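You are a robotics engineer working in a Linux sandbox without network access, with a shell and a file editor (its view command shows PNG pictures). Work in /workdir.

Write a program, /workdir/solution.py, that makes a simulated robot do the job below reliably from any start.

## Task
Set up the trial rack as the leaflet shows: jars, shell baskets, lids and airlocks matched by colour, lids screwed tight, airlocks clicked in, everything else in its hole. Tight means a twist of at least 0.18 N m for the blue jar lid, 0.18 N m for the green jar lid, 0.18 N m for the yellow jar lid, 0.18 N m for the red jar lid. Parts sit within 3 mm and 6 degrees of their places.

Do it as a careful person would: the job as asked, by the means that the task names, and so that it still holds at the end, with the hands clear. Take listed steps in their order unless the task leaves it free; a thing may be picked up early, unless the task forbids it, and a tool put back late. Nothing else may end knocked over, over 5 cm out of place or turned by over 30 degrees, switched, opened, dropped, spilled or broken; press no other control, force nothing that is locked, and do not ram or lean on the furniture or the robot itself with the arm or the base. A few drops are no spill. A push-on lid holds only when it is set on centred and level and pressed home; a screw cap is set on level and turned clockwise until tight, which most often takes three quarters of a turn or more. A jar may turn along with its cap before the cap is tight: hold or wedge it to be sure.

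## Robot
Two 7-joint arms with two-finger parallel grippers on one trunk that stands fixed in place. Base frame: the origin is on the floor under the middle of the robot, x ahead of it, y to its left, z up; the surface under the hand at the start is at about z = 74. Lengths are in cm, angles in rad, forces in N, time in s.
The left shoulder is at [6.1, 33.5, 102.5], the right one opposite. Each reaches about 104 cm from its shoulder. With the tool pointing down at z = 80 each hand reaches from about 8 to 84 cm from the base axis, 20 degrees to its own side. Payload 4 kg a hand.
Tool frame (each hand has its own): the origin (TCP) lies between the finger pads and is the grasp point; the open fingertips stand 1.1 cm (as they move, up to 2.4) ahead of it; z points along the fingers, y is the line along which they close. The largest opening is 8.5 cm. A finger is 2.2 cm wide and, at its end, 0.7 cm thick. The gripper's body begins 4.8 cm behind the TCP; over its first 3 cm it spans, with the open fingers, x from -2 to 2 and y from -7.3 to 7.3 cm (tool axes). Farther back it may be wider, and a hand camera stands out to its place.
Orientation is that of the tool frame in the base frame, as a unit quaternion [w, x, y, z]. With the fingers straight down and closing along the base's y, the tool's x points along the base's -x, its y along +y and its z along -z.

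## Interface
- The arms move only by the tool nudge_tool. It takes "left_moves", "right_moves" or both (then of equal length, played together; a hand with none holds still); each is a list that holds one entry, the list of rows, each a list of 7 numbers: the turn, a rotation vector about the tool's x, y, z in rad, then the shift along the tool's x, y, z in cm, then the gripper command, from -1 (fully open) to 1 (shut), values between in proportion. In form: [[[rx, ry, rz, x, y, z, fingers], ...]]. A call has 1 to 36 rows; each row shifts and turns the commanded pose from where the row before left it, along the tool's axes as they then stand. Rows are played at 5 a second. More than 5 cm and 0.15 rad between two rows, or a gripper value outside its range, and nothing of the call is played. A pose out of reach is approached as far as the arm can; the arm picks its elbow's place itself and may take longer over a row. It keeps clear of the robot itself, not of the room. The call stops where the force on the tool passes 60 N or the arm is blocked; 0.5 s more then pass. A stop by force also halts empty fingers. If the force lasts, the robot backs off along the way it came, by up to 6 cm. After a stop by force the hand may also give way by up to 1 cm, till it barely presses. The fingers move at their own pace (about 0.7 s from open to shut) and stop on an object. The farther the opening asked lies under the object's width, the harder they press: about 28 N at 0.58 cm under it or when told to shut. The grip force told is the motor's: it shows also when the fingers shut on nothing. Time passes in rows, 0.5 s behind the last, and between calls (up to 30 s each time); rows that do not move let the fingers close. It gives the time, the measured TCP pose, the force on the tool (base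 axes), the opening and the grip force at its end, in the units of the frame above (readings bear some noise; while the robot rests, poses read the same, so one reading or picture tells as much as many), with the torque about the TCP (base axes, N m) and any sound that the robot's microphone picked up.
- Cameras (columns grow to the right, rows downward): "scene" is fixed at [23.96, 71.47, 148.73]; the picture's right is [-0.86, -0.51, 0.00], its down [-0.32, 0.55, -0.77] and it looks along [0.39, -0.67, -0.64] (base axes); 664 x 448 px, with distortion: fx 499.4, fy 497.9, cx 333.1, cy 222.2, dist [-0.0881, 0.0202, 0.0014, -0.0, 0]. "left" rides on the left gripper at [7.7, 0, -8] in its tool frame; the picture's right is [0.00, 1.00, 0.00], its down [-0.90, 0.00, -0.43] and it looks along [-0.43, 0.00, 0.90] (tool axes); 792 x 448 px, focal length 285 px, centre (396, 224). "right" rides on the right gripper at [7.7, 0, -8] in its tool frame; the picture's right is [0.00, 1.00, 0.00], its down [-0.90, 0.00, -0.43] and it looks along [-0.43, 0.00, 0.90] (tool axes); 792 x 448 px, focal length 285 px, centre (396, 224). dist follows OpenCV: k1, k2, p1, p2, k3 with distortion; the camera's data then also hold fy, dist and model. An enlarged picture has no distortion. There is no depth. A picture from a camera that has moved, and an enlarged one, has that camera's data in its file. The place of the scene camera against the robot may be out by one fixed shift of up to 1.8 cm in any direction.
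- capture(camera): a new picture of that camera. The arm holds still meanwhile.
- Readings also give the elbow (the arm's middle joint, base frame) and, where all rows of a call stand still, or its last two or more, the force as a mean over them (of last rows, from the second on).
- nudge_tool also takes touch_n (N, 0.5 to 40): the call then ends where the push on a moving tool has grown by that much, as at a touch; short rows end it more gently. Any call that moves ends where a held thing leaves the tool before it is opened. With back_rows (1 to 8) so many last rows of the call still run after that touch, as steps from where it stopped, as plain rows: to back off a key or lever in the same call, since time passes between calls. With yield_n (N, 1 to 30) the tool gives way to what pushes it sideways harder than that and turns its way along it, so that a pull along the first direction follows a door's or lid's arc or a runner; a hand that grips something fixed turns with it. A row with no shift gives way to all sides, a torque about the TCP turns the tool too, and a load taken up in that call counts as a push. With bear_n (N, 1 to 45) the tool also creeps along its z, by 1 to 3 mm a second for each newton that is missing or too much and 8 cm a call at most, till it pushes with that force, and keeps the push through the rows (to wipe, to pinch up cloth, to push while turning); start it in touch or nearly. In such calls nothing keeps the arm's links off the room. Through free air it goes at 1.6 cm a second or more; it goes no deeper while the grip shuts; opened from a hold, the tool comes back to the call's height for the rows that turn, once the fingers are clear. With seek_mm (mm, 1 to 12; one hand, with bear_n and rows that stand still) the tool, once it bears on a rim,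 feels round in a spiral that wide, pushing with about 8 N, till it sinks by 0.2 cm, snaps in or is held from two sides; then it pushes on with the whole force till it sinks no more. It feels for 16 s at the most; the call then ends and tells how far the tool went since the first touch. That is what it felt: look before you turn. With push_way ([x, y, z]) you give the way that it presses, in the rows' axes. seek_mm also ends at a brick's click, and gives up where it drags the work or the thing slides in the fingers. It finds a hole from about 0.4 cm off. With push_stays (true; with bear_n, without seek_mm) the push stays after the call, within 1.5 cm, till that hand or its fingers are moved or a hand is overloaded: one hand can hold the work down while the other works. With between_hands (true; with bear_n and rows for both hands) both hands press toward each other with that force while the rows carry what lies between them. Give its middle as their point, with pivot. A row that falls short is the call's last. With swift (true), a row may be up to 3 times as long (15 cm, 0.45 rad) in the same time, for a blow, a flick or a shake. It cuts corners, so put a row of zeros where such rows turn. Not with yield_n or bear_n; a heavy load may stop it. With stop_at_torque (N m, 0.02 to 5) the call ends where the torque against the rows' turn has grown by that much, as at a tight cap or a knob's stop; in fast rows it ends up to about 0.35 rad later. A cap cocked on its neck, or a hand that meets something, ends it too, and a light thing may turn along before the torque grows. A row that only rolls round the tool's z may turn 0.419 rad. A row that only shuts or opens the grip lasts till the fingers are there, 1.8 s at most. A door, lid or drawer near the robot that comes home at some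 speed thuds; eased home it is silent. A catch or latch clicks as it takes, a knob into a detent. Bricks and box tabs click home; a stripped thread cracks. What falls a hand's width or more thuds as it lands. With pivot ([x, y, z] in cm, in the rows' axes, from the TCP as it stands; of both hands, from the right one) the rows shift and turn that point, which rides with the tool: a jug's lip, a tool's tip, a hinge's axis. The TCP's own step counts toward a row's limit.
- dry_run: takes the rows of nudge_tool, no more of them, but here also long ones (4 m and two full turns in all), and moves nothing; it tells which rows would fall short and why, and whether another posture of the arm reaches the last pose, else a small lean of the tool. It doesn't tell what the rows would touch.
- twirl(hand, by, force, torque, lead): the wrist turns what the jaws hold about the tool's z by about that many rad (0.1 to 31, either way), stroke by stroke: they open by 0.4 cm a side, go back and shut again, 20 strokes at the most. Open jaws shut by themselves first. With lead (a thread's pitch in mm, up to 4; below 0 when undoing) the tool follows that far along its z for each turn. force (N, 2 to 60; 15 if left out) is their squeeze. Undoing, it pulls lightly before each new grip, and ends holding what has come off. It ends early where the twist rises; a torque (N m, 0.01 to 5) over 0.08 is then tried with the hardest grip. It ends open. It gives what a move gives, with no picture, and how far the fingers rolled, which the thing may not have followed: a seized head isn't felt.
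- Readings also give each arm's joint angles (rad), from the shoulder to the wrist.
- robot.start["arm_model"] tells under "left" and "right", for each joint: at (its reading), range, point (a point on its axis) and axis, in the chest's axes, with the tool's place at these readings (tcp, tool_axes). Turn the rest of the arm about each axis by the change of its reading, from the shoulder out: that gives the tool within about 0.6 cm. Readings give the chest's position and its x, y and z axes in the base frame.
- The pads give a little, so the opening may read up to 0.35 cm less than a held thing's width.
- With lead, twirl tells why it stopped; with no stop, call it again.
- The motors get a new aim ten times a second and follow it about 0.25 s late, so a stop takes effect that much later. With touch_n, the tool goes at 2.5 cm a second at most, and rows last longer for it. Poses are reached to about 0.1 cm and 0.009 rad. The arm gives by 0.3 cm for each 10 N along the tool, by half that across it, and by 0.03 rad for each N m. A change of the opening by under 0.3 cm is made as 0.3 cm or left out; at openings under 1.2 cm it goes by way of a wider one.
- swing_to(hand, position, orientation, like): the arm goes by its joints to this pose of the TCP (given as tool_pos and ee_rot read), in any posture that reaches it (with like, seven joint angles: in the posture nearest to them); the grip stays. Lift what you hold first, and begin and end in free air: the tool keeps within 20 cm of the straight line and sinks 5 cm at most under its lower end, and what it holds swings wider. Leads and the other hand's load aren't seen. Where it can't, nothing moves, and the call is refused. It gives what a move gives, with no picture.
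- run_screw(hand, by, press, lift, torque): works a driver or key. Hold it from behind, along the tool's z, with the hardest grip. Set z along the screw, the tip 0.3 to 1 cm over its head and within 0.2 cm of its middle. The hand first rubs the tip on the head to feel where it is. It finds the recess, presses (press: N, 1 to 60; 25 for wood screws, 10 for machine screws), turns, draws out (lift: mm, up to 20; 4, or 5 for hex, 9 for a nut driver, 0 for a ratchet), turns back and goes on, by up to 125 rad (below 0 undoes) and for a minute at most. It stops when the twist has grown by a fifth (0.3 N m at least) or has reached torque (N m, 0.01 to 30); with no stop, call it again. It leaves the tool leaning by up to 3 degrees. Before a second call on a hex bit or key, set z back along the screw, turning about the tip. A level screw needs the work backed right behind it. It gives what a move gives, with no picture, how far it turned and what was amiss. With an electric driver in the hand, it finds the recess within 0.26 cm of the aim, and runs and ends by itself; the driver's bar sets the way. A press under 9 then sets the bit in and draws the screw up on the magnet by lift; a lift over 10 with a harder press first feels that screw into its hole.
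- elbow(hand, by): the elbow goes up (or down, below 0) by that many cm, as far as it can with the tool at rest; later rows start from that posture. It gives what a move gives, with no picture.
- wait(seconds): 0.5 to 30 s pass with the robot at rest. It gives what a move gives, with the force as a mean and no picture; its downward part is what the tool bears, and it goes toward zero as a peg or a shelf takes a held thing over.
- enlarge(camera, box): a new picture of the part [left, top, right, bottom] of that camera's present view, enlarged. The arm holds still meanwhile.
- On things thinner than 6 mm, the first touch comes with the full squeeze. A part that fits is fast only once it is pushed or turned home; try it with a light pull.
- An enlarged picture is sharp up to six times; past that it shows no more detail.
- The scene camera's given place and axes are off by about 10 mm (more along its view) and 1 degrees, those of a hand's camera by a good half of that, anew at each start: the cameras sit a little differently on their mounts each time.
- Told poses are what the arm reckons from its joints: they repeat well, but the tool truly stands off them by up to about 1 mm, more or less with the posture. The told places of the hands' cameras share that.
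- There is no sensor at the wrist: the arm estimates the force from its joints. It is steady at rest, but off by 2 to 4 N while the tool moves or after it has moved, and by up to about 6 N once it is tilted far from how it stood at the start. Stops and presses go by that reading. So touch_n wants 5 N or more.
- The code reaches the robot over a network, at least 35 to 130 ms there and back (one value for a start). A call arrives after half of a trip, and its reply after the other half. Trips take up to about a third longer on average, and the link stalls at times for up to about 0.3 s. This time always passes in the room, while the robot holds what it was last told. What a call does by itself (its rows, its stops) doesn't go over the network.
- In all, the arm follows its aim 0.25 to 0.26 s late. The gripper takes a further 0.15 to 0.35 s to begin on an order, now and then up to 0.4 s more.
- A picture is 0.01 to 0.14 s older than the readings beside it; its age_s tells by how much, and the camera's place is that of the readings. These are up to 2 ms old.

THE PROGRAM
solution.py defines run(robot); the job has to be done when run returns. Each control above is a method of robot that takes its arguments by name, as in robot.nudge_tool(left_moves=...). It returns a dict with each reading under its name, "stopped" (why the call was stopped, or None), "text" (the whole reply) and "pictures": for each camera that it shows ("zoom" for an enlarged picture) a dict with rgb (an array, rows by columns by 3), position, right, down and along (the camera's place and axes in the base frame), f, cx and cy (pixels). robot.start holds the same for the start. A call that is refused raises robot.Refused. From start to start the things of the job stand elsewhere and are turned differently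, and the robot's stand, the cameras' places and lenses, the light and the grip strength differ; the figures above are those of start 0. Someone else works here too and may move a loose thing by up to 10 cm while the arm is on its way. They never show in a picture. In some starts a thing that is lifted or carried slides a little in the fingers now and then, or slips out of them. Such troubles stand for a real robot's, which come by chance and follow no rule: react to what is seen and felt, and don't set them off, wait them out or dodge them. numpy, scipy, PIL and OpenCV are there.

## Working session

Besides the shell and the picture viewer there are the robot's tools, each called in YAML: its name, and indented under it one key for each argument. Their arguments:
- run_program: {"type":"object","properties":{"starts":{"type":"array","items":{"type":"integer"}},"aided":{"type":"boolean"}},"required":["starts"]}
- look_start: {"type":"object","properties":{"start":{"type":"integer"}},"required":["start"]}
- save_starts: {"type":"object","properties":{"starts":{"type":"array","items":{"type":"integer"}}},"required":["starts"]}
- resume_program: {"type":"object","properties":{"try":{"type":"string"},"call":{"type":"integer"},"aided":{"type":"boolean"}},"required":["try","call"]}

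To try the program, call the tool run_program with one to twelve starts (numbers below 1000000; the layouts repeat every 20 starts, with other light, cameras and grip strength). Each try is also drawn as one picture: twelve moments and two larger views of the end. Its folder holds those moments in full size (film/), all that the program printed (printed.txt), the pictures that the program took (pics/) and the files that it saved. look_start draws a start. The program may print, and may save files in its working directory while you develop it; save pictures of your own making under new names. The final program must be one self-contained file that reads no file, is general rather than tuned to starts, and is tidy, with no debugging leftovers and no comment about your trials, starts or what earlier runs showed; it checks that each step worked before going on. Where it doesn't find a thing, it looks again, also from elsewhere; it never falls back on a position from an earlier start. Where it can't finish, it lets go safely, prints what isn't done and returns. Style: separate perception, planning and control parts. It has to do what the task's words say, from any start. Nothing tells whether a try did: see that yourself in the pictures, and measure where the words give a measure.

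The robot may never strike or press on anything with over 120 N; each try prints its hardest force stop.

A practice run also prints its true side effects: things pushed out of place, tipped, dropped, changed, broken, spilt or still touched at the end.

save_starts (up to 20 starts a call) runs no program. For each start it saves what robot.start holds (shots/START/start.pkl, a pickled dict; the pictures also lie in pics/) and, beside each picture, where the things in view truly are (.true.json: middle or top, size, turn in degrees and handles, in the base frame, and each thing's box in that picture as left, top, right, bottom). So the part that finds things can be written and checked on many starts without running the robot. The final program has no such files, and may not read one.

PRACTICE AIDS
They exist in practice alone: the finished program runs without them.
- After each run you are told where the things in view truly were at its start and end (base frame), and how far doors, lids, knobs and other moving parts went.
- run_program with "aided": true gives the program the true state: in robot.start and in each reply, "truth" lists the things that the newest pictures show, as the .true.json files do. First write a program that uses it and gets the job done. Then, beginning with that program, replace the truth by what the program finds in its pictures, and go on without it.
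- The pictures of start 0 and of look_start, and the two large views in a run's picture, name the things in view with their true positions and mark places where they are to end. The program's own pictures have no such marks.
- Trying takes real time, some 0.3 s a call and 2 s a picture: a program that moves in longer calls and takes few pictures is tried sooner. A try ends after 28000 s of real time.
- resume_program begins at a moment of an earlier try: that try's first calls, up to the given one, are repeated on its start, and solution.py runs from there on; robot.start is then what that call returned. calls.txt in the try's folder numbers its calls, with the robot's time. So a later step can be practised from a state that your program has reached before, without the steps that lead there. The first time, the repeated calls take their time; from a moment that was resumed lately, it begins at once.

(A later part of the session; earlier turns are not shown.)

```bash
cd /workdir; cat src/60_control.py
```

```text
# ======================================================================================================
# Control
# ======================================================================================================

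class Mishap(Exception):
    """A step did not go as planned."""


class Body:
    """The arms and their cameras: turns tool poses into the robot's calls, and keeps the newest readings."""

    MAX_ROWS = 36
    PICTURE = np.array([792, 448])

    def __init__(self, robot):
        self.robot = robot
        self.arms = {hand: Kinematics(hand, robot.start) for hand in HANDS}
        self.tools, self.joints, self.openings = {}, {}, {}
        self.snaps = 0
        self._note(robot.start)
        self.asked = dict(self.openings)

    def _note(self, reply):
        self.snaps += "snap" in reply["text"]
        for hand in HANDS:
            rot = Rotation.from_quat(np.roll(reply[f"{hand}_ee_rot"], -1)).as_matrix()
            self.tools[hand] = pose(reply[f"{hand}_tool_pos"], rot)
            self.joints[hand], self.openings[hand] = np.array(reply[f"{hand}_joint angles"]), reply[f"{hand}_opening"]
        return reply

    def play(self, hand, path, opening=None, **manner):
        """Takes the tool through poses, one a row, unless the call is stopped. Gives the last reply."""
        self.asked[hand] = self.asked[hand] if opening is None else opening
        steps = inverse(np.concatenate([[self.tools[hand]], path[:-1]])) @ path
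        fingers = np.clip(1 - 2 * self.asked[hand] / Gripper.MAX_OPENING, -1, 1)
        rows = np.c_[rotvec_of(steps[:, :3, :3]), steps[:, :3, 3], np.full(len(steps), fingers)]
        for batch in np.array_split(rows, 1 + (len(rows) - 1) // self.MAX_ROWS):
            reply = self._note(self.robot.nudge_tool(**{f"{hand}_moves": [batch.tolist()]}, **manner))
            if reply["stopped"]:
                break
        return reply

    def travel(self, hand, path, opening=None, **manner):
        """Follows a path that should be free."""
        reply = self.play(hand, path, opening, **manner)
        if reply["stopped"] or np.linalg.norm((self.tools[hand] - path[-1])[:3, 3]) > 1.0:
            raise Mishap(f"the {hand} hand did not get through ({reply['stopped'] or 'it fell short'})")

    def line_to(self, hand, end, step=3.5):
        return line(self.tools[hand], end, step)

    def rise(self, hand, by):
        return self.play(hand, self.line_to(hand, shifted(self.tools[hand], by * Z), 2.0))

    def stay(self, hand, opening=None, rows=1, **manner):
        return self.play(hand, np.tile(self.tools[hand], (rows, 1, 1)), opening, **manner)

    def swing(self, hand, end):
        """Takes the arm by its joints to a pose, in its preferred posture."""
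        quaternion = np.roll(Rotation.from_matrix(end[:3, :3]).as_quat(), 1)
        try:
            self._note(self.robot.swing_to(hand=hand, position=end[:3, 3].tolist(), orientation=quaternion.tolist(),
                                           like=self.arms[hand].solve(end)[0][0].tolist()))
        except self.robot.Refused:
            self.play(hand, self.line_to(hand, end))

    def twirl(self, hand, by, torque):
        return self._note(self.robot.twirl(hand=hand, by=by, force=15, torque=torque, lead=float(np.copysign(10 * THREAD_PITCH, by))))

    def picture(self, hand, target=None):
        """All that a hand's camera sees, or an enlarged picture of what is around a point."""
        if target is None:
            return self.robot.capture(camera=hand)["pictures"][hand]
        local = apply(inverse(self.tools[hand] @ Gripper.CAMERA), [target])[0]
        half = self.PICTURE / 2 / np.clip(local[2] / Gripper.FOCAL / 0.045, 1.2, 5)
        centre = np.clip(local[:2] / local[2] * Gripper.FOCAL + self.PICTURE / 2, half, self.PICTURE - half)
        box = np.r_[centre - half, centre + half].round().astype(int).tolist()
        return self.robot.enlarge(camera=hand, box=box)["pictures"]["zoom"]

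    def hulls(self, hand):
        """Sets of points around those parts of the robot that a hand's camera may see."""
        other = other_hand(hand)
        blocks = [apply(self.tools[each], Gripper.fingers(self.openings[each]).reshape(-1, 8, 3)) for each in HANDS]
        blocks.append(apply(self.tools[other], Gripper.body().reshape(-1, 8, 3)))
        elbow, wrist = self.arms[other].forward(self.joints[other][None])[1][0, [3, 5]]
        blocks.append(np.linspace(elbow, wrist, 6)[:, None] + np.array(list(itertools.product((-4.5, 4.5), repeat=3))))
        return np.concatenate(blocks)

    def holds_something(self, hand):
        return self.asked[hand] == 0 and self.openings[hand] > 0.2


class Lookout:
    """Takes the cameras round the table, and keeps the scene up to date."""

    # Places of the left tool (x, y, yaw and pitch in degrees); the right one takes their mirror images.
    FIRST_LOOKS = ((47, 20, 10, 10), (58, 10, 10, 15), (36, 30, 20, 0))                    # in the base frame
    ROUNDS = (((-12, 18, 5, 0), (-1, 19, 10, 15), (-3, 40, 25, 5), (-18, 38, 60, -10), (-4, 28, 100, -25), (0, 20, 175, -10)),
              ((-20, 6, 20, 0), (-24, 28, 80, -5), (-12, 54, 70, 0), (4, 50, 40, 5), (8, 36, 150, -5), (2, 4, 90, 0)))

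    def __init__(self, scene, body, planner):
        self.scene, self.body, self.planner = scene, body, planner
        self.balances, self.mounts = {}, {hand: np.eye(4) for hand in HANDS}

    def park(self, hand):
        """Takes an empty hand out of the way, and its arm into the preferred posture."""
        found = self.planner.route(hand, PARKS[hand], max(self.body.asked[hand], IDLE_OPENING))
        if found:
            self.body.play(hand, found[0], IDLE_OPENING)
        if np.abs(self.body.joints[hand] - self.body.arms[hand].solve(PARKS[hand])[0][0]).max() > 0.45:
            self.body.rise(hand, max(PARKS[hand][2, 3] + 2 - self.body.tools[hand][2, 3], 0))
            self.body.swing(hand, PARKS[hand])

    def view(self, hand, target=None):
        view = View(hand, self.body.picture(hand, target), self.balances[hand], self.mounts[hand], self.body.hulls(hand))
        self.body.tools[hand] = view.tool
        return view

    def _tour(self, hand, origin, stations, balance=False):
        """Views from stations about a point; the first two may set the camera's colour balance."""
        shots = []
        for x, y, yaw, pitch in stations:
            rot = tool_rot(SIDE[hand] * np.radians(yaw)) @ turn(-np.radians(pitch) * Y)
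            station = self.planner.within_reach(hand, pose(origin * [1, 1, 0] + [x, SIDE[hand] * y, 101], rot))
            found = self.planner.route(hand, station, IDLE_OPENING)
            if found:
                self.body.play(hand, found[0], IDLE_OPENING)
            shots.append((self.body.picture(hand), self.body.hulls(hand)))
        self.park(hand)
        if balance:
            self.balances[hand] = wood_balance([picture["rgb"] for picture, _ in shots[:2]])
        return [View(hand, picture, self.balances[hand], self.mounts[hand], hulls) for picture, hulls in shots]

    def _round(self, stations, balance=False):
        return [view for hand in HANDS for view in self._tour(hand, self.scene.rack.pose[:3, 3], stations, balance)]

    def find_rack(self):
        """Finds the rack, and by it how the cameras sit. Gives the views that were taken of it."""
        scene, views = self.scene, []
        for station in self.FIRST_LOOKS:
            views += [view for hand in HANDS for view in self._tour(hand, np.zeros(3), [station], balance=not views)]
            rough = find_rack(scene.rack, views, scene.rng)
            if rough is not None:
                scene.set_rack(rough)
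                near_views = self._round(self.ROUNDS[0], balance=True)
                place, mounts, sightings = calibrate(scene.rack, near_views, scene.rng)
                if sightings >= 2:
                    self.mounts = mounts
                    scene.set_rack(place)
                    return near_views
        return None

    def survey(self, views=None):
        """Checks what is known and searches for the rest; looks from other places too if something is still missing."""
        views = views or self._round(self.ROUNDS[0])
        self.scene.update(views)
        if not self.scene.is_complete():
            self.scene.update(views + self._round(self.ROUNDS[1]))

    def post(self, hand, target, beside):
        """Sends an idle hand to watch a point in line with the other hand's pads. Tells whether it got there."""
        across = beside[:3, 1] * np.copysign(1, beside[1, 1] * SIDE[hand] - 0.3 * beside[0, 1])
        path = self.planner.route_to_view(hand, target, unit(across - 0.3 * X), 0.7)
        if path is not None:
            self.body.travel(hand, path)
        return path is not None

    def close_views(self, hand, target, watched, blockers):
        """The working hand's view and, if the other hand watches, its enlarged view; both set right by the rack."""
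        views = [self.view(hand)] + ([self.view(other_hand(hand), target)] if watched else [])
        return [anchored(view, self.scene.rack, blockers) for view in views]


class Handler:
    """Takes up parts and sets them down, one hand at a time."""

    TOUCH, FIRM = 6.0, 14.0

    def __init__(self, scene, body, planner, lookout):
        self.scene, self.body, self.planner, self.lookout = scene, body, planner, lookout
        self.hand, self.load, self.watched = HANDS[0], None, False

    # ---- taking up

    def _reach(self, part, pick):
        """Brings the open fingers round a part, after a last look at it and at the loose parts near it."""
        scene, body, hand = self.scene, self.body, pick.hand
        self.hand = hand
        found = self.planner.route(hand, pick.lookout(part), pick.opening)
        if not found:
            raise Mishap(f"there is no way to the {part.name}")
        body.travel(hand, found[0], pick.opening)
        view = self.lookout.view(hand)
        lost = scene.revise([view], [other for other in scene.located() if other is not part and not scene.is_engaged(other)
                                     and np.linalg.norm(other.middle - part.middle) < 18])
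        doubt = spread(0.3, 0.002, 0.03, 0.06) if part.pose[2, 2] > 0.999 else spread(0.3, 0.03, 0.1, 0.06)
        if not scene.refit(part, [view], doubt) or lost:
            raise Mishap(f"the {(lost + [part])[0].name} is not where it was")
        hover = pick.hover(part)
        body.travel(hand, body.line_to(hand, hover))
        if body.play(hand, body.line_to(hand, part.pose @ pick.grasp, 0.48), touch_n=self.TOUCH + 2)["stopped"]:
            part.pose = None
            raise Mishap(f"the fingers met something on their way to the {part.name}")

    def take(self, part, pick):
        self._reach(part, pick)
        self.body.stay(self.hand, 0)
        if abs(self.body.openings[self.hand] - pick.grip.width + 0.1) > 0.35:
            self.body.stay(self.hand, pick.opening)
            part.pose = None
            raise Mishap(f"the fingers did not get hold of the {part.name}")
        self.load, part.pose = Load(part, inverse(pick.grasp), pick.grip), None
        self.scene.handled.add(part)
        self.scene.fastened.discard(part)

    # ---- setting down

    def _carry(self, path, **manner):
        self.body.travel(self.hand, path, **manner)
        self._check_hold()

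    def _check_hold(self):
        if not self.body.holds_something(self.hand):
            raise Mishap(f"the {self.load.part.name} slipped out of the fingers")

    def _bring(self, berth):
        """Carries the load over a berth; where it has to fit in there, the other hand comes to watch."""
        self.dismiss_watcher()
        path = self.planner.route_to_berth(self.hand, self.load, berth)
        if path is None:
            raise Mishap(f"there is no way to set the {self.load.part.name} down")
        self._carry(path)
        if berth.lead_in:
            tool = self.body.tools[self.hand]
            self.watched = self.lookout.post(other_hand(self.hand), self.load.at(tool).pose[:3, 3], tool)

    def _measure(self):
        """Looks how the load sits in the fingers, and gives it at its true pose."""
        self._check_hold()
        held, solids = self.load.at(self.body.tools[self.hand]), self.scene.solids()
        own, *others = self.lookout.close_views(self.hand, held.pose[:3, 3], self.watched, solids + [held])
        place, support = fit_held(self.load.at(own.tool), own.tool, [own.variant(own.all_labels), *others], solids, self.scene.rng)
        if support > 0.5:
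            self.load.pose = inverse(own.tool) @ place
        return self.load.at(own.tool)

    def _line_up(self, berth):
        """Sets the load exactly over its berth, and gives the tool's pose that will seat it."""
        for _ in range(5):
            goal = berth.correction(self._measure()) @ self.body.tools[self.hand]
            over = shifted(goal, (berth.lead_in + HOVER) * Z)
            error = twist_between(self.body.tools[self.hand], over, 0 * X)
            size = max(np.linalg.norm(error[:2]), abs(error[2]) / 2, 8 * np.linalg.norm(error[3:]))
            if size > 1.5:
                self._bring(berth)
                continue
            self._carry(self.body.line_to(self.hand, over))
            if size < 0.35:
                return goal
        raise Mishap(f"the {self.load.part.name} could not be lined up")

    def _touch(self, goal):
        """Goes down till the load meets something; gives how far the tool then is over its goal."""
        self.body.play(self.hand, self.body.line_to(self.hand, shifted(goal, -1.5 * Z), 0.3), touch_n=self.TOUCH)
        self._check_hold()
        return self.body.tools[self.hand][2, 3] - goal[2, 3]

    def _bear(self, goal, force, **manner):
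        """Presses straight down; gives how far the tool then is over its goal."""
        down = self.body.tools[self.hand][:3, :3].T @ -Z
        self.body.stay(self.hand, rows=6, bear_n=force, push_way=down.tolist(), **manner)
        self._check_hold()
        return self.body.tools[self.hand][2, 3] - goal[2, 3]

    def _click_in(self, goal, force):
        snaps = self.body.snaps
        for extra in (0, 7):
            gap = self._bear(goal, force + extra)
            if self.body.snaps > snaps:
                self.scene.fastened.add(self.load.part)
                return 0
        return gap

    def _lower(self, goal, berth, feel):
        """Lowers the load; tells whether it went in. It may feel round for the hole where it meets the rim."""
        snaps, gap = self.body.snaps, self._touch(goal)
        if not berth.lead_in:
            return gap < 1.0
        if feel and gap > berth.lead_in - 0.3:
            gap = self._bear(goal, self.TOUCH + 3, seek_mm=4)
        if berth.push and self.body.snaps > snaps:
            self.scene.fastened.add(self.load.part)
            gap = 0
        elif berth.push and gap < berth.lead_in + 0.4:
            gap = self._click_in(goal, berth.push)
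        elif 0.2 < gap < berth.lead_in - 0.4:
            gap = self._bear(goal, self.FIRM)
        return -0.6 < gap < max(0.4, berth.lead_in - 1.0)

    def _let_go(self, berth):
        """Opens the fingers, lifts them off and looks whether the part has stayed."""
        part, grip = self.load.part, self.load.grip
        part.pose, self.load = self.load.at(self.body.tools[self.hand]).pose, None
        self.body.stay(self.hand, grip.width + 2 * RELEASE_GAP)
        part.pose = berth.correction(part) @ part.pose
        self._leave(part)

    def _leave(self, part):
        top = apply(part.pose, part.model.skin)[:, 2].max()
        self.body.rise(self.hand, top + 5.0 - self.body.tools[self.hand][2, 3])
        views = self.lookout.close_views(self.hand, part.middle, self.watched, self.scene.solids())
        if not self.scene.refit(part, views, spread(0.2, 0.03, 0.3, 0.05)):
            raise Mishap(f"the {part.name} did not stay where it was put")

    def place(self, berth):
        self._bring(berth)
        for attempt in range(4):
            goal = self._line_up(berth)
            if self._lower(goal, berth, feel=attempt >= 1):
                return self._let_go(berth)
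            self._carry(self.body.line_to(self.hand, shifted(goal, (berth.lead_in + HOVER) * Z), 1.5))
        raise Mishap(f"the {self.load.part.name} did not go in")

    def press_home(self, part, pick):
        """Grips a part that is in line with its seat but not home, and pushes it down."""
        berth = self.planner.berth(part)
        gap = self.scene.height_over_seat(part)
        self.take(part, pick)
        goal = shifted(self.body.tools[self.hand], -gap * Z)
        if berth.push:
            self._click_in(goal, berth.push)
        else:
            self._bear(goal, self.FIRM)
        self._let_go(berth)

    # ---- screwing

    def _twirl(self):
        for _ in range(3):
            if "torque asked for" in self.body.twirl(self.hand, 12, LID_TORQUE)["text"]:
                return True
        return False

    def _stroke(self, lid, screwing):
        """Turns the lid stroke by stroke with a leaning tool, till the twist rises."""
        body, hand = self.body, self.hand
        for _ in range(12):
            frames = lid.pose @ screwing.stroke
            frames = shifted(frames, -np.outer(np.arange(len(frames)), Z) * THREAD_PITCH / len(AZIMUTHS))
            body.stay(hand, 0)
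            path = np.concatenate([line(a, b, roll=0.05) for a, b in zip(frames, frames[1:])])
            reply = body.play(hand, path, stop_at_torque=LID_TORQUE)
            body.stay(hand, screwing.pick.opening)
            reached = np.argmin(np.linalg.norm(frames[:, :3, 0] - body.tools[hand][:3, 0], axis=1))
            lid.pose = shifted(lid.pose, (frames[reached] - frames[0])[2, 3] * Z)
            if reply["stopped"]:
                return True
            back = lid.pose @ screwing.stroke[::-1]
            body.travel(hand, np.concatenate([line(a, b) for a, b in zip([body.tools[hand], *back], back)]))
        return False

    def screw_down(self, lid, screwing):
        """Turns a lid till it is tight; that counts only at the end of its thread."""
        self._reach(lid, screwing.pick)
        start = self.body.tools[self.hand][2, 3]
        lid_pose = lid.pose
        tight = self._twirl() if screwing.upright else self._stroke(lid, screwing)
        lid.pose = shifted(lid_pose, (self.body.tools[self.hand][2, 3] - start) * Z)
        self.body.stay(self.hand, screwing.pick.opening)
        self._leave(lid)
        if tight and self.scene.height_over_seat(lid) < LID_TIGHT_SEAT - LID.seat + 0.25:
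            self.scene.fastened.add(lid)

    # ---- leaving off

    def dismiss_watcher(self):
        if self.watched:
            self.watched = False
            self.lookout.park(other_hand(self.hand))

    def withdraw(self):
        self.dismiss_watcher()
        self.lookout.park(self.hand)

    def recover(self):
        """After a mishap: sets down what is still held, frees the fingers and withdraws."""
        body, hand = self.body, self.hand
        if self.load:
            body.stay(hand, rows=4)
            held = self.load.at(body.tools[hand])
            for rest in self.planner.resting_places(held, held.middle):
                if self.load and body.holds_something(hand):
                    with contextlib.suppress(Mishap):
                        self.place(rest)
        if self.load and body.holds_something(hand):
            self.dismiss_watcher()
            body.play(hand, body.line_to(hand, shifted(body.tools[hand], -25 * Z), 0.5), touch_n=self.TOUCH)
            body.stay(hand, body.openings[hand] + 2 * RELEASE_GAP)
        self.load = None
        body.rise(hand, max(98 - body.tools[hand][2, 3], 0))
        for each in (other_hand(hand), hand):
            self.lookout.park(each)
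        self.watched = False
```

```bash
cd /workdir; cat src/70_job.py; cat tools/dev.py; cat tools/cases.py; cat tools/b_held.py
```

```text
# ======================================================================================================
# The job
# ======================================================================================================

class Job:
    """Works through the leaflet's steps. What is to be done next always follows from the scene as it was last seen."""

    MAX_ATTEMPTS = 7

    def __init__(self, robot):
        self.scene, self.body = Scene(np.random.default_rng(0)), Body(robot)
        self.planner = Planner(self.scene, self.body)
        self.lookout = Lookout(self.scene, self.body, self.planner)
        self.handler = Handler(self.scene, self.body, self.planner, self.lookout)
        self.attempts = Counter()

    def undone(self):
        return [part for part in self.scene.parts if not self.scene.is_done(part)]

    def due(self):
        """The parts of the first step that can still be worked on."""
        undone = self.undone()
        open_parts = [part for part in undone if self.attempts[part] < self.MAX_ATTEMPTS and self.scene.below(part) not in undone]
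        return next(filter(None, ([part for part in open_parts if part.kind in step] for step in STEPS)), [])

    def _tighten(self, lid):
        self.attempts[lid] += 1
        screwing = next(self.planner.screwings(lid), None)
        if screwing:
            self.handler.screw_down(lid, screwing)

    def _press(self, part):
        self.attempts[part] += 1
        move = self.planner.best_move(part, self.planner.berth(part))
        if move:
            self.handler.press_home(part, move.pick)

    def _transfer(self, parts):
        move = self.planner.next_move(parts)
        self.attempts.update([move.part] if move and move.part in parts else parts)
        if not move:
            raise Mishap(f"there is no way to take up the {parts[0].name}")
        self.handler.take(move.part, move.pick)
        self.handler.place(move.berth)

    def advance(self, parts):
        """Does one piece of work on one of the parts."""
        engaged = next(filter(self.scene.is_engaged, parts), None)
        located = [part for part in parts if part.pose is not None]
        if engaged and engaged.kind is LID and self.scene.is_seated(engaged):
            self._tighten(engaged)
        elif engaged:
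            self._press(engaged)
        elif located:
            self._transfer(located)
        else:
            self.attempts.update(3 * parts)
            raise Mishap(f"the {parts[0].name} is not to be seen")
        self.handler.withdraw()

    def work(self):
        for hand in HANDS:
            self.lookout.park(hand)
        views = self.lookout.find_rack()
        if not views:
            print("The rack was not found.")
            return
        self.lookout.survey(views)
        while self.due():
            try:
                self.advance(self.due())
                if not self.due():
                    self.lookout.survey()
            except Mishap as mishap:
                print(f"Looking again: {mishap}.")
                self.handler.recover()
                self.lookout.survey()


def run(robot):
    job = Job(robot)
    try:
        job.work()
    except robot.Refused as refusal:
        print(f"Stopping, since a call was refused: {refusal}")
        job.handler.recover()
    undone = [part.name for part in job.undone()]
    print("Not done: " + ", ".join(undone) + "." if undone else "The trial rack is set up.")
# ---- development logging (never part of the final program)
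import pickle as _pickle, time as _time
np.set_printoptions(precision=2,suppress=True,linewidth=200)
_G=globals(); _S={'t':0,'n':0,'pics':0,'truth':{}}
_TN={'funnel':'small pink funnel','bottle':'small vinegar bottle','marker':'batch marker','cup':'dosing cup'}
def _tname(p): return _TN.get(p.name) or f"{p.colour} "+{'jar':'trial jar','basket':'shell basket','lid':'jar lid','airlock':'airlock'}[p.kind.name]
_f=open('dev.txt','w')
def _p(*a):
    print(f"[{_S['n']} {_S['t']:.0f}s]",*a,file=_f,flush=True)
def _tr(p):
    t=_S['truth'].get(_tname(p))
    return f" truth{np.array(t['centre'])} tilt{t['tilt']} yaw{t['yaw']}" if t else ''
def _desc(p):
    return f"{p.name} "+('None' if p.pose is None else f"{p.middle} tilt{np.degrees(angle_between(p.pose[:3,2],Z)):.1f} yaw{np.degrees(rotvec_of(p.pose[:3,:3])[2]):.0f}")+_tr(p)
class _Robot:
    def __init__(s,r): s._r=r; s.start=r.start; s.Refused=r.Refused
    def __getattr__(s,name):
        def call(**kw):
            r=getattr(s._r,name)(**kw); _S['n']+=1; _S['t']=r.get('time_s',_S['t'])
            if 'truth' in r: _S['truth']={t['name']:t for t in r['truth']}
            for p in r.get('pictures',{}).values(): p['index']=_S['pics']; _S['pics']+=1
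            extra=[l for l in r['text'].split('\n') if l and not l.startswith(('left_','right_','chest','time_s','left joints','right joints'))]
            opts={k:v for k,v in kw.items() if not k.endswith('_moves') and k not in('like','orientation','position','push_way')}
            if name not in('capture','enlarge') and (extra or set(opts)-{'touch_n','hand'}):
                h=kw.get('hand') or ('left' if 'left_moves' in kw else 'right')
                _p('  call',name,h,opts,r[h+'_tool_pos'],'F',r[h+'_ft_force'],'T',r[h+'_torque'],'o',r[h+'_opening'],['touch' if 'force on the tool changed' in e else e[:150] for e in extra])
            return r
        return call
def _wrap(owner,name,after=None,before=None):
    fn=owner[name] if isinstance(owner,dict) else getattr(owner,name)
    def w(*a,**k):
        pre=before(*a,**k) if before else None
        t=_time.process_time()
        try: r=fn(*a,**k)
        except Mishap as m:
            if not getattr(m,'told',0): _p('MISHAP',m); m.told=1
            raise
        _S['dt']=_time.process_time()-t
        if after: after(r,pre,*a,**k)
        return r
    if isinstance(owner,dict): owner[name]=w
    else: setattr(owner,name,w)
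def _dump(tag,obj): _pickle.dump(obj,open(f"{tag}_{_S['n']}.pkl",'wb'))
def _state(sc): return dict(rack=sc.rack.pose,leaflet=sc.leaflet.pose,parts={p.name:p.pose for p in sc.parts},handled=[p.name for p in sc.handled])
_wrap(_G,'anchored',lambda r,pre,view,rack,b:_p('  anchor',view.hand,'none' if r is view else (twist_between(rack.pose,r.camera@inverse(view.camera)@rack.pose,0*X)*[1,1,1,57,57,57])))
_wrap(_G,'fit_held',lambda r,pre,th,tool,views,b,rng:_p('  held',len(views),'sup %.2f'%r[1],'in tool',twist_between(inverse(tool)@th.pose,inverse(tool)@r[0],th.model.middle)*[1,1,1,57,57,57],_desc(th.at(r[0]))))
_wrap(_G,'calibrate',lambda r,pre,*a:_p('calibrate',r[0][:3,3],r[2],{h:twist_between(np.eye(4),m,0*X)*[1,1,1,57,57,57] for h,m in r[1].items()}))
def _refit_pre(sc,part,views,doubt): return part.pose
def _refit(r,pre,sc,part,views,doubt):
    place,ev=fit_edges(part.at(pre),views,sc.solids(part),doubt,(8,5,3,2,2))
    _p('  refit',len(views),'sup %.2f n%d share %.2f'%(ev.support,ev.expected,colour_share(part.at(place),views,sc.solids(part))),twist_between(pre,place,part.model.middle)*[1,1,1,57,57,57],_desc(part),'over %.2f'%sc.height_over_seat(part))
_wrap(Scene,'refit',_refit,_refit_pre)
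_wrap(Scene,'revise',lambda r,pre,*a:r and _p('  LOST',[p.name+_tr(p) for p in r]))
_wrap(Scene,'update',lambda r,pre,sc,views:_p('update %.0fs'%_S['dt'],len(views),'missing',[p.name for p in sc.parts if p.pose is None],'found',[_desc(p) for p in sc.parts if p.pose is not None and p.name in pre and (len(pre)<20 or p.pose[2,2]<.999)]),lambda sc,views:[p.name for p in sc.parts if p.pose is None])
_wrap(Planner,'next_move',lambda r,pre,pl,parts:_p('MOVE %.1fs'%_S['dt'],r and (_desc(r.part),r.pick.hand,'cost %.1f tilt %.0f'%(r.pick.cost,np.degrees(np.arccos(np.clip(-r.pick.grasp[2,2],-1,1)))),r.pick.grip.height,r.pick.opening,'seat' if r.berth.lead_in else f'REST {r.berth.pose[:3,3]} {r.berth.pose[:3,2]}')))
_wrap(Handler,'_touch',lambda r,pre,h,goal:_p('  touch gap %.2f'%r))
_wrap(Handler,'_bear',lambda r,pre,h,goal,f,**k:_p('  bear',f,k,'gap %.2f'%r))
_wrap(Handler,'take',lambda r,pre,h,part,pick:_p('  took',h.body.openings[h.hand]))
_wrap(Handler,'screw_down',lambda r,pre,h,lid,s:_p('SCREWED',lid.name,s.upright,lid in h.scene.fastened))
_wrap(Handler,'press_home',before=lambda h,part,pick:_p('PRESS',part.name))
_wrap(Lookout,'post',lambda r,pre,*a:r or _p('  NO WATCHER'))
_wrap(View,'__init__',lambda r,pre,v,hand,picture,balance,*a:v.__dict__.update(index=picture['index'],balance=balance))
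_cases=[]
def _case(kind,views,**kw):
    _cases.append(dict(kind=kind,n=_S['n'],views=[(v.index,v.hand,v.balance,v.camera,v.tool,v.hulls.astype('f4')) for v in views],state=_state(_S['job'].scene),truth=_S['truth'],**kw))
_wrap(_G,'fit_held',before=lambda th,tool,views,b,rng:_case('held',views,part=th.name,pose=th.pose,tool=tool))
_wrap(Scene,'refit',before=lambda sc,part,views,doubt:_case('refit',views,part=part.name,doubt=doubt))
_wrap(Scene,'update',before=lambda sc,views:_case('update',views))
_wrap(Job,'__init__',lambda r,pre,job,robot:_S.update(job=job))
def _checkpoint(job,parts):
    _dump('state',dict(_state(job.scene),fastened=[p.name for p in job.scene.fastened],mounts=job.lookout.mounts,balances=job.lookout.balances,attempts={p.name:n for p,n in job.attempts.items()},arm_model=job.body.robot.start['arm_model']))
    _pickle.dump(_cases,open('cases.pkl','wb'))
_wrap(Job,'advance',before=_checkpoint)
def _restore(robot,file):
    st=_pickle.load(open(file,'rb')); robot.start=dict(robot.start)
    robot.start['arm_model']=st.get('arm_model') or _pickle.load(open('/workdir/shots/0/start.pkl','rb'))['arm_model']
    job=Job(robot); sc=job.scene; sc.set_rack(st['rack']); sc.leaflet.pose=st['leaflet']
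    for p in sc.parts:
        p.pose=st['parts'][p.name]
        if p.name in st['handled']: sc.handled.add(p)
        if p.name in st.get('fastened',st.get('tight')): sc.fastened.add(p)
    job.lookout.mounts,job.lookout.balances=st['mounts'],st['balances']; job.body.asked={h:1.4 for h in HANDS}
    return job
_run=run
def run(robot):
    try:
        if robot.start['time_s']>1: resumed(_Robot(robot))
        else: _run(_Robot(robot))
    finally:
        _p('END cpu %.0f'%_time.process_time()); _pickle.dump(_cases,open('cases.pkl','wb'))
"""offline access to cases.pkl of a run"""
import sys,glob,json,pickle,os
sys.path.insert(0,'/workdir/tools')
from lib import *
import lib
np.set_printoptions(precision=2,suppress=True,linewidth=200)
_TN={'funnel':'small pink funnel','bottle':'small vinegar bottle','marker':'batch marker','cup':'dosing cup'}
def tname(p): return _TN.get(p.name) or f"{p.colour} "+{'jar':'trial jar','basket':'shell basket','lid':'jar lid','airlock':'airlock'}[p.kind.name]
class Run:
    def __init__(s,d):
        s.d=d if d.startswith('/') else '/workdir/runs/'+d
        s.cases=pickle.load(open(s.d+'/cases.pkl','rb'))
        fs=sorted(glob.glob(s.d+'/pics/*.png'),key=lambda f:(int(os.path.basename(f).split('_')[0]),f))
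        s.files=[f for f in fs if not os.path.basename(f).startswith('000_')]
    def view(s,t):
        index,hand,balance,camera,tool,hulls=t
        f=s.files[index]; j=json.load(open(f[:-4]+'.json'))
        pic=dict(j,rgb=cv2.imread(f)[...,::-1])
        axes=np.array([pic["right"],pic["down"],pic["along"]]).T
        told=pose(pic["position"],Rotation.from_matrix(axes).as_matrix())
        mount=inverse(tool@Gripper.CAMERA)@camera
        v=View(hand,pic,balance,mount,hulls.astype(float))
        v.camera,v.tool,v.file=camera,tool,f
        return v
    def load(s,c):
        sc=Scene(np.random.default_rng(0)); st=c['state']; sc.set_rack(st['rack']); sc.leaflet.pose=st['leaflet']
        for p in sc.parts:
            p.pose=st['parts'][p.name]
            if p.name in st['handled']: sc.handled.add(p)
        part=next((p for p in sc.parts if p.name==c.get('part')),None)
        return sc,part,[s.view(t) for t in c['views']]
    def at(s,n,kind=None): return next(c for c in s.cases if c['n']==n and kind in(None,c['kind']))
PAL=np.array([[150,110,70],[0,60,255],[0,200,0],[255,255,0],[255,0,0],[255,100,220],[255,130,0],[130,70,0],[170,170,170],[255,255,255],[0,0,0],[255,150,150],[60,0,70]],np.uint8)
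def crop(view,things,point,half=70,scale=4,labels=True,blockers=()):
    c=view.project(point).round().astype(int)
    H,W=view.rgb.shape[:2]
    x0,y0=np.clip(c[0]-half,0,max(W-2*half,0)),np.clip(c[1]-half,0,max(H-2*half,0))
    out=[]
    for k,im in enumerate([view.rgb,view.rgb]+[PAL[view.labels]]*labels):
        im=cv2.resize(im[y0:y0+2*half,x0:x0+2*half],None,fx=scale,fy=scale,interpolation=cv2.INTER_CUBIC if k<2 else cv2.INTER_NEAREST)
        if k:
          for th,col in zip(things,[(0,255,255),(255,0,255),(0,255,0)]*9):
            e=visible_edges(th,view.variant(view.all_labels),blockers,glass=True)
            for p in view.project(e.points): cv2.circle(im,tuple((((p-[x0,y0])+0.5)*scale).round().astype(int).tolist()),1,col,-1)
        out.append(im)
    return np.hstack(out)
def save(name,rows):
    w=max(r.shape[1] for r in rows)
    cv2.imwrite(name,np.vstack([np.pad(r,((0,0),(0,w-r.shape[1]),(0,0))) for r in rows])[...,::-1])
"""benchmark of fit_held against the logged truth"""
from cases import *
from collections import defaultdict
err=defaultdict(list); rings=defaultdict(list)
for d in sys.argv[1:]:
    R=Run(d)
    for c in R.cases:
        if c['kind']!='held' or len(c['views'])<2: continue
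        sc,part,V=R.load(c); t=c['truth'].get(tname(part)); V[0]=V[0].variant(V[0].all_labels)
        pl,sup=fit_held(part.at(c['pose']),c['tool'],V,sc.solids(),sc.rng); th=part.at(pl)
        for v in V:
            e=visible_edges(th,v,sc.solids())
            if len(e.points):
                o=trace_edges(e,v,3)[1]*np.linalg.norm(e.points-v.eye,axis=1)/v.focal; loc=apply(inverse(pl),e.points); ring=np.abs(unit(e.along)@pl[:3,2])<0.1
                for oo,l,r,i in zip(o,loc,ring,unit(e.inward)@pl[:3,:3]):
                    if np.isfinite(oo): rings[part.kind.name,('ring %.2f r%.1f'%(l[2],np.hypot(*l[:2])*(part.kind not in(JAR,MARKER))) + ' in z%+.0f'%i[2]) if r else 'side %.0f'%l[2]].append(oo)
        if t and t['tilt']<170:
            e=np.r_[th.middle-t['centre'],np.degrees(angle_between(pl[:3,2],Z))-t['tilt'],sup]; err[part.kind.name].append(e)
            if np.abs(e[:2]).max()>0.14 or abs(e[3])>1.6 or sup<0.65: print(d,c['n'],part.name,e)
for k,e in err.items(): e=np.array(e); print(k,len(e),'mean',e.mean(0),'std',e.std(0))
if os.environ.get('RINGS'):
  for k in sorted(rings):
    if len(rings[k])>60: print(k,len(rings[k]),'%.3f +- %.3f'%(np.median(rings[k]),np.std(rings[k])))
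```

```bash
cd /workdir; ls runs/013_start7; cut -c1-260 runs/013_start7/dev.txt | sed -n 1,75p
```

```text
calls.txt
cases.pkl
dev.txt
film
film.png
pics
printed.txt
solution.py
state_137.pkl
state_154.pkl
state_174.pkl
state_193.pkl
state_210.pkl
state_227.pkl
state_244.pkl
state_263.pkl
state_280.pkl
state_299.pkl
state_316.pkl
state_347.pkl
state_39.pkl
state_395.pkl
state_412.pkl
state_421.pkl
state_440.pkl
state_449.pkl
state_469.pkl
state_480.pkl
state_491.pkl
state_502.pkl
state_513.pkl
state_524.pkl
state_535.pkl
state_553.pkl
state_573.pkl
state_58.pkl
state_612.pkl
state_622.pkl
state_639.pkl
state_658.pkl
state_681.pkl
state_91.pkl
[39 87s] calibrate [ 69.   -10.01  77.9 ] 6 {'left': array([-0.66,  0.15, -0.06,  0.59, -0.19,  0.1 ]), 'right': array([ 0.27,  0.26,  0.2 , -0.38, -0.08,  0.09])}
[39 87s] update 23s 12 missing [] found []
[39 87s] MOVE 0.8s ('green jar [73.03 12.97 78.86] tilt0.0 yaw90 truth[73.  13.  78.9] tilt0 yaw-90.0', 'left', 'cost 1.0 tilt 20', 5.2, 6.6, 'seat')
[41 117s]   refit 1 sup 0.86 n31 share 0.57 [-0.02 -0.03 -0.   -0.    0.01  0.01] green jar [73.02 12.94 78.86] tilt0.0 yaw90 truth[73.  13.  78.9] tilt0 yaw-90.0 over inf
[44 123s]   took 4.99
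[48 130s]   anchor left [-0.03  0.02 -0.04  0.    0.04 -0.02]
[48 130s]   anchor right [ 0.02 -0.01 -0.01 -0.02 -0.   -0.01]
[48 130s]   held 2 sup 0.92 in tool [ 0.01 -0.    0.02 -0.04 -0.1  -0.38] green jar [72.07 -5.82 83.8 ] tilt0.5 yaw90 truth[72.  -5.8 83.9] tilt1 yaw-90.0
[50 136s]   call nudge_tool left {'touch_n': 6.0} [71.56, -5.74, 82.1] F [-1.0, 0.2, 1.3] T [-0.13, -0.1, 0.1] o 4.99 ['touch']
[50 136s]   touch gap -0.07
[54 138s]   anchor left [-0.01  0.02 -0.02 -0.04  0.04 -0.02]
[54 138s]   anchor right [ 0.02  0.   -0.02 -0.01 -0.01 -0.01]
[54 138s]   refit 2 sup 0.86 n54 share 0.92 [ 0.03  0.06 -0.13 -0.1   0.94  1.06] green jar [72.03 -5.71 79.57] tilt1.0 yaw91 truth[72.  -5.7 79.7] tilt0 yaw-90.0 over -0.13
[58 152s] MOVE 0.8s ('red jar [ 71.71 -42.36  78.89] tilt0.0 yaw152 truth[ 71.7 -42.3  78.9] tilt0 yaw-28.0', 'right', 'cost 0.5 tilt 0', 5.2, 6.6, 'seat')
[60 160s]   refit 1 sup 0.17 n42 share 0.08 [-0.16 -0.16 -0.    0.   -0.   -0.54] red jar None truth[ 74.6 -39.1  78.9] tilt0 yaw-25.0 over inf
[60 160s] MISHAP the red jar is not where it was
[91 218s] update 3s 12 missing [] found ['red jar [ 74.56 -39.19  78.89] tilt0.0 yaw65 truth[ 74.6 -39.1  78.9] tilt0 yaw-25.0']
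[91 218s] MOVE 0.7s ('red jar [ 74.56 -39.19  78.89] tilt0.0 yaw65 truth[ 74.6 -39.1  78.9] tilt0 yaw-25.0', 'right', 'cost 0.7 tilt 0', 5.2, 6.6, 'seat')
[93 229s]   refit 1 sup 0.88 n37 share 0.88 [-0.05  0.07 -0.01  0.01 -0.   -0.24] red jar [ 74.52 -39.12  78.89] tilt0.0 yaw65 truth[ 74.6 -39.1  78.9] tilt0 yaw-25.0 over inf
[96 235s]   took 4.99
[98 243s]   call nudge_tool left {} [47.04, -14.27, 96.03] F [0.3, 0.1, -0.1] T [-0.05, -0.1, 0.07] o 1.36 ['left hand out of reach, approached as far as the arm can: row 21 (row 21: the arm would meet the other arm; short by 1.9 cm and 0.035 rad)']
[98 243s] MISHAP the left hand did not get through (it fell short)
[101 248s]   anchor right [ 0.01  0.05 -0.09  0.01 -0.01  0.01]
[101 248s]   held 1 sup 0.90 in tool [-0.24  0.01  0.47 -0.24  1.21 -0.08] red jar [ 71.86 -40.77  80.29] tilt1.2 yaw90 truth[ 71.9 -41.   80.9] tilt0 yaw0.0
[103 252s]   call nudge_tool right {'touch_n': 6.0} [71.94, -41.36, 81.4] F [0.1, 1.1, 2.3] T [-0.46, 0.25, 0.12] o 4.99 ['touch']
[103 252s]   touch gap -0.55
[106 254s]   anchor right [-0.    0.05 -0.06  0.01 -0.02  0.03]
[106 254s]   refit 1 sup 0.67 n32 share 0.79 [ 0.01  0.02 -0.21  3.27  1.09  0.62] red jar [ 71.98 -40.99  78.69] tilt3.5 yaw91 truth[ 72.  -41.2  78.9] tilt0 yaw0.0 over inf
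[137 316s] update 1s 12 missing [] found []
[137 316s] MOVE 0.5s ('red jar [ 71.98 -40.99  78.69] tilt3.5 yaw91 truth[ 72.  -41.2  78.9] tilt0 yaw0.0', 'right', 'cost 0.5 tilt 0', 5.2, 6.6, 'seat')
[139 323s]   refit 1 sup 0.86 n32 share 0.88 [-0.09 -0.13 -0.02 -2.37 -1.38 -0.75] red jar [ 71.89 -41.12  78.67] tilt0.9 yaw90 truth[ 72.  -41.2  78.9] tilt0 yaw0.0 over inf
[142 329s]   took 4.99
[146 337s]   anchor right [ 0.04 -0.03 -0.05  0.01  0.02  0.02]
[146 337s]   anchor left [-0.06 -0.04 -0.11 -0.09 -0.   -0.05]
[146 337s]   held 2 sup 0.73 in tool [ 0.18  0.06 -0.14  0.08 -0.19  0.33] red jar [ 72.22 -22.87  83.96] tilt0.2 yaw89 truth[ 72.2 -22.8  84.1] tilt1 yaw0.0
[148 342s]   call nudge_tool right {'touch_n': 6.0} [71.79, -22.62, 81.93] F [-0.4, 0.8, 3.3] T [-0.36, -0.07, 0.05] o 4.99 ['touch']
[148 342s]   touch gap -0.18
[152 344s]   anchor right [ 0.03 -0.03 -0.03 -0.04  0.08  0.03]
[152 344s]   anchor left [-0.06 -0.03 -0.1  -0.08 -0.   -0.04]
[152 344s]   refit 2 sup 0.85 n81 share 0.98 [ 0.04 -0.02 -0.15 -0.25  0.15  0.34] red jar [ 72.02 -22.78  79.56] tilt0.3 yaw90 truth[ 72.  -22.7  79.7] tilt0 yaw1.0 over -0.15
[154 354s] MOVE 0.9s ('blue jar [ 74.11 -32.51  78.89] tilt0.0 yaw161 truth[ 74.1 -32.5  78.9] tilt0 yaw-19.0', 'right', 'cost 1.1 tilt 20', 5.2, 6.6, 'seat')
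[156 362s]   refit 1 sup 0.81 n33 share 0.77 [ 0.01 -0.01 -0.01  0.01 -0.   -0.11] blue jar [ 74.12 -32.52  78.88] tilt0.0 yaw161 truth[ 74.1 -32.5  78.9] tilt0 yaw-19.0 over inf
[159 368s]   took 4.99
[164 383s]   anchor right [ 0.08  0.04 -0.02 -0.   -0.01 -0.01]
[164 383s]   anchor left [-0.04 -0.02 -0.07  0.02  0.   -0.04]
[164 383s]   held 2 sup 0.85 in tool [ 0.   -0.02  0.13 -0.22  0.27  0.13] blue jar [72.18  2.67 83.83] tilt0.2 yaw90 truth[72.1  2.7 84. ] tilt0 yaw-90.0
[166 388s]   call nudge_tool right {'touch_n': 6.0} [71.5, 2.8, 82.07] F [0.5, 0.0, 1.2] T [-0.1, 0.12, 0.04] o 4.99 ['touch']
[166 388s]   touch gap -0.19
[170 391s]   anchor right [ 0.06  0.04 -0.03 -0.    0.01  0.01]
[170 391s]   anchor left [-0.04  0.   -0.05  0.03  0.01 -0.03]
[170 391s]   refit 2 sup 0.91 n87 share 1.00 [ 0.09 -0.   -0.12  0.26  0.26 -0.09] blue jar [72.1   2.73 79.58] tilt0.4 yaw90 truth[72.1  2.8 79.7] tilt0 yaw-90.0 over -0.12
[174 404s] MOVE 0.6s ('yellow jar [75.24 22.6  78.89] tilt0.0 yaw38 truth[75.2 22.6 78.9] tilt0 yaw-52.0', 'left', 'cost 1.5 tilt 30', 5.2, 6.6, 'seat')
[176 410s]   refit 1 sup 0.67 n14 share 1.00 [ 0.01 -0.07 -0.   -0.    0.   -0.79] yellow jar [75.25 22.53 78.89] tilt0.0 yaw38 truth[75.2 22.6 78.9] tilt0 yaw-52.0 over inf
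[179 416s]   took 4.99
[183 425s]   anchor left [-0.03  0.03 -0.02 -0.03 -0.02  0.03]
[183 425s]   anchor right [-0.02 -0.05 -0.03 -0.04  0.06 -0.02]
[183 425s]   held 2 sup 0.85 in tool [-0.23 -0.03  0.33 -0.41  2.14  0.11] yellow jar [ 71.9  -14.29  83.53] tilt2.4 yaw-0 truth[ 71.8 -14.3  83.7] tilt2 yaw-90.0
[185 430s]   call nudge_tool left {'touch_n': 6.0} [71.56, -14.27, 82.36] F [-0.9, 1.4, 1.2] T [-0.34, -0.09, 0.09] o 4.99 ['touch']
[185 430s]   touch gap -0.10
[189 433s]   anchor left [-0.02  0.03 -0.02 -0.04  0.02  0.01]
[189 433s]   anchor right [-0.02 -0.06 -0.02 -0.05  0.07 -0.02]
[189 433s]   refit 2 sup 0.85 n43 share 0.94 [ 0.02  0.01 -0.16 -0.54  0.82  0.48] yellow jar [ 72.01 -14.25  79.54] tilt1.0 yaw0 truth[ 72.  -14.3  79.7] tilt0 yaw-90.0 over -0.16
[193 447s] MOVE 0.5s ('blue basket [62.76 31.97 78.46] tilt0.0 yaw153 truth[62.7 31.9 78.5] tilt0 yaw60.0', 'left', 'cost 0.5 tilt 10', 6.6, 6.0, 'seat')
[195 452s]   refit 1 sup 0.97 n112 share 0.83 [-0.1  -0.1   0.01  0.   -0.01 -0.  ] blue basket [62.67 31.87 78.46] tilt0.0 yaw153 truth[62.7 31.9 78.5] tilt0 yaw60.0 over inf
[198 458s]   took 4.31
[202 466s]   anchor left [ 0.01  0.06  0.03  0.03  0.05 -0.03]
[202 466s]   anchor right [ 0.   -0.03  0.04 -0.06  0.08 -0.01]
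[202 466s]   held 2 sup 0.80 in tool [ 0.03  0.01 -0.05 -0.05  0.12 -0.01] blue basket [72.07  2.71 89.37] tilt0.2 yaw150 truth[72.   2.7 89.4] tilt1 yaw57.0
[204 473s]   call nudge_tool left {'touch_n': 6.0} [71.85, 2.74, 85.87] F [-0.9, 0.3, 1.0] T [-0.12, -0.22, 0.05] o 4.31 ['touch']
[204 473s]   touch gap 0.04
[208 476s]   anchor left [-0.01  0.01 -0.02  0.01  0.04 -0.04]
[208 476s]   anchor right [-0.   -0.07  0.12 -0.11  0.1  -0.02]
[208 476s]   refit 2 sup 0.92 n190 share 0.90 [ 0.09 -0.06  0.01 -0.01 -0.42  0.01] blue basket [72.16  2.67 81.52] tilt0.4 yaw150 truth[72.1  2.7 81.5] tilt0 yaw57.0 over 0.01
[210 486s] MOVE 0.4s ('green basket [ 64.19 -44.06  78.51] tilt0.0 yaw110 truth[ 64.2 -44.   78.5] tilt0 yaw92.0', 'right', 'cost 0.4 tilt 10', 6.6, 6.0, 'seat')
[212 490s]   refit 1 sup 0.95 n112 share 0.89 [-0.04  0.05  0.    0.01 -0.04 -0.  ] green basket [ 64.15 -44.01  78.51] tilt0.0 yaw110 truth[ 64.2 -44.   78.5] tilt0 yaw92.0 over inf
```

```bash
cd /workdir; for r in 012_start0 013_start1 013_start3 013_start7 013_start12 013_start13 013_start16; do echo == $r; grep -E "MISHAP|END|SCREWED|LOST|REST|PRESS" runs/$r/dev.txt | cut -c1-220; done; ls -la --time-style=full-iso runs/013_start1/ | head -8
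```

```text
== 012_start0
[47 732s] SCREWED green lid False True
[96 954s] END cpu 4
== 013_start1
[38 106s] MISHAP the blue jar is not where it was
[73 175s] MISHAP the blue jar is not where it was
[106 242s] MISHAP the blue jar is not where it was
[139 308s] MISHAP the blue jar is not where it was
[172 373s] MISHAP the blue jar is not where it was
[207 444s] MISHAP the blue jar is not where it was
[238 507s] MISHAP the blue jar is not where it was
[305 646s] MOVE 12.0s ('yellow jar [73.53 32.02 78.52] tilt125.2 yaw83 truth[73.2 32.  78.2] tilt53 yaw89.0', 'left', 'cost 3.2 tilt 75', 4.7, 6.6, 'REST [45.91 35.02 77.47] [0. 1. 0.]')
[319 685s] MISHAP the yellow jar did not stay where it was put
[455 1026s] SCREWED green lid True True
[483 1131s] SCREWED yellow lid True True
[509 1232s] SCREWED red lid True True
[680 1594s] END cpu 98
== 013_start3
[40 108s] MISHAP the blue jar is not where it was
[73 170s] MISHAP the blue jar is not where it was
[106 234s] MISHAP the blue jar is not where it was
[139 297s] MISHAP the blue jar is not where it was
[172 360s] MISHAP the blue jar is not where it was
[205 424s] MISHAP the blue jar is not where it was
[238 487s] MISHAP the blue jar is not where it was
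[398 884s] SCREWED green lid True True
[424 984s] SCREWED yellow lid True True
[452 1086s] SCREWED red lid True True
[490 1163s] MISHAP the yellow airlock did not stay where it was put
[567 1331s] MISHAP the yellow airlock is not to be seen
[626 1439s] MISHAP the yellow airlock is not to be seen
[814 1810s] END cpu 116
== 013_start7
[60 160s] MISHAP the red jar is not where it was
[98 243s] MISHAP the left hand did not get through (it fell short)
[298 709s] SCREWED blue lid False True
[346 859s] SCREWED green lid False True
[354 888s] MISHAP the left hand did not get through (it fell short)
[420 1059s] SCREWED yellow lid True True
[448 1170s] SCREWED red lid True True
[469 1219s] PRESS blue airlock
[480 1242s] PRESS blue airlock
[491 1266s] PRESS blue airlock
[502 1289s] PRESS blue airlock
[513 1313s] PRESS blue airlock
[524 1336s] PRESS blue airlock
[580 1467s] MISHAP the left hand did not get through (it fell short)
[612 1530s] PRESS red airlock
[696 1706s] MISHAP the cup did not stay where it was put
[726 1766s] END cpu 100
== 013_start12
[206 528s] SCREWED blue lid True True
[234 638s] SCREWED green lid True True
[267 749s] SCREWED yellow lid True True
[295 851s] SCREWED red lid True True
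[386 1059s] MOVE 32.6s ('bottle [ 71.3  -17.8   76.21] tilt90.1 yaw1 truth[ 71.4 -17.8  76.1] tilt90 yaw-87.0', 'right', 'cost 4.1 tilt 90', 5.2, 5.8, 'REST [38.85 33.   74.96] [0. 0. 1.]')
[392 1108s] MISHAP the right hand did not get through (it fell short)
[433 1183s] MOVE 69.1s ('bottle [36.96 -5.29 77.1 ] tilt90.6 yaw-119 truth[37.  -5.3 77. ] tilt90 yaw90.0', 'right', 'cost 2.6 tilt 62', 5.2, 5.8, 'REST [ 52.92 -12.23  77.06] [-0. -1.  0.]')
[508 1366s] MISHAP the marker did not go in
[588 1531s] MISHAP the marker is not to be seen
[647 1642s] MISHAP the marker is not to be seen
[706 1761s] END cpu 207
== 013_start13
[51 129s] MISHAP the right hand did not get through (it fell short)
[139 310s] MISHAP the left hand did not get through (stopped in row 5 (left hand): the held thing left the tool; the commanded pose is now the measured one)
[235 510s] MISHAP the blue jar is not to be seen
[294 621s] MISHAP the blue jar is not to be seen
[434 972s] SCREWED green lid True True
[462 1076s] SCREWED yellow lid True True
[490 1184s] SCREWED red lid True True
[543 1318s] MISHAP the left hand did not get through (it fell short)
[613 1456s] MOVE 58.2s ('green airlock [37.1  22.04 76.41] tilt88.0 yaw-129 truth[37.1 22.  76.3] tilt88 yaw89.0', 'left', 'cost 4.1 tilt 90', 5.2, 4.6, 'REST [59.02 30.92 76.36] [0. 1. 0.]')
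[709 1675s] MOVE 32.8s ('cup [68.77 20.96 75.75] tilt90.3 yaw-0 truth[68.8 20.9 75.7] tilt90 yaw85.0', 'left', 'cost 3.7 tilt 90', 3.8, 5.0, 'REST [59.02 31.74 76.58] [0. 1. 0.]')
[797 1882s] END cpu 224
== 013_start16
[91 218s] MOVE 17.3s ('blue jar [ 66.04 -33.21  76.53] tilt89.2 yaw-4 truth[ 66.  -33.3  76.5] tilt90 yaw-5.0', 'right', 'cost 3.9 tilt 90', 4.7, 6.6, 'REST [ 34.95 -46.12  77.45] [-0.71 -0.71  0.  ]')
[105 262s] MISHAP the blue jar did not stay where it was put
[136 324s] MOVE 20.5s ('blue jar [ 31.24 -49.75  77.41] tilt89.3 yaw35 truth[ 31.5 -49.4  77.4] tilt90 yaw-140.0', 'right', 'cost 3.2 tilt 75', 4.7, 6.6, 'REST [56.8  21.92 77.45] [-0.71 -0.71  0.  ]')
[167 418s] MISHAP the blue jar did not stay where it was put
[228 542s] MISHAP the blue jar is not to be seen
[287 660s] MISHAP the blue jar is not to be seen
[422 1001s] SCREWED green lid True True
[450 1103s] SCREWED yellow lid True True
[478 1211s] SCREWED red lid True True
[673 1611s] END cpu 140
total 3068
drwxr-xr-x  4 agent agent    4096 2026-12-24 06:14:05.261013819 +0000 .
drwxr-xr-x 37 agent agent    4096 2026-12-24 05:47:53.941084385 +0000 ..
-rw-r--r--  1 agent agent   14990 1970-01-01 00:00:00.000000000 +0000 calls.txt
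-rw-r--r--  1 agent agent 1035911 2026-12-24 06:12:41.457017582 +0000 cases.pkl
-rw-r--r--  1 agent agent   27323 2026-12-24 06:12:41.437017583 +0000 dev.txt
drwxr-xr-x  2 agent agent    4096 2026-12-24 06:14:05.113013825 +0000 film
-rw-r--r--  1 agent agent 1684276 1970-01-01 00:00:00.000000000 +0000 film.png
```

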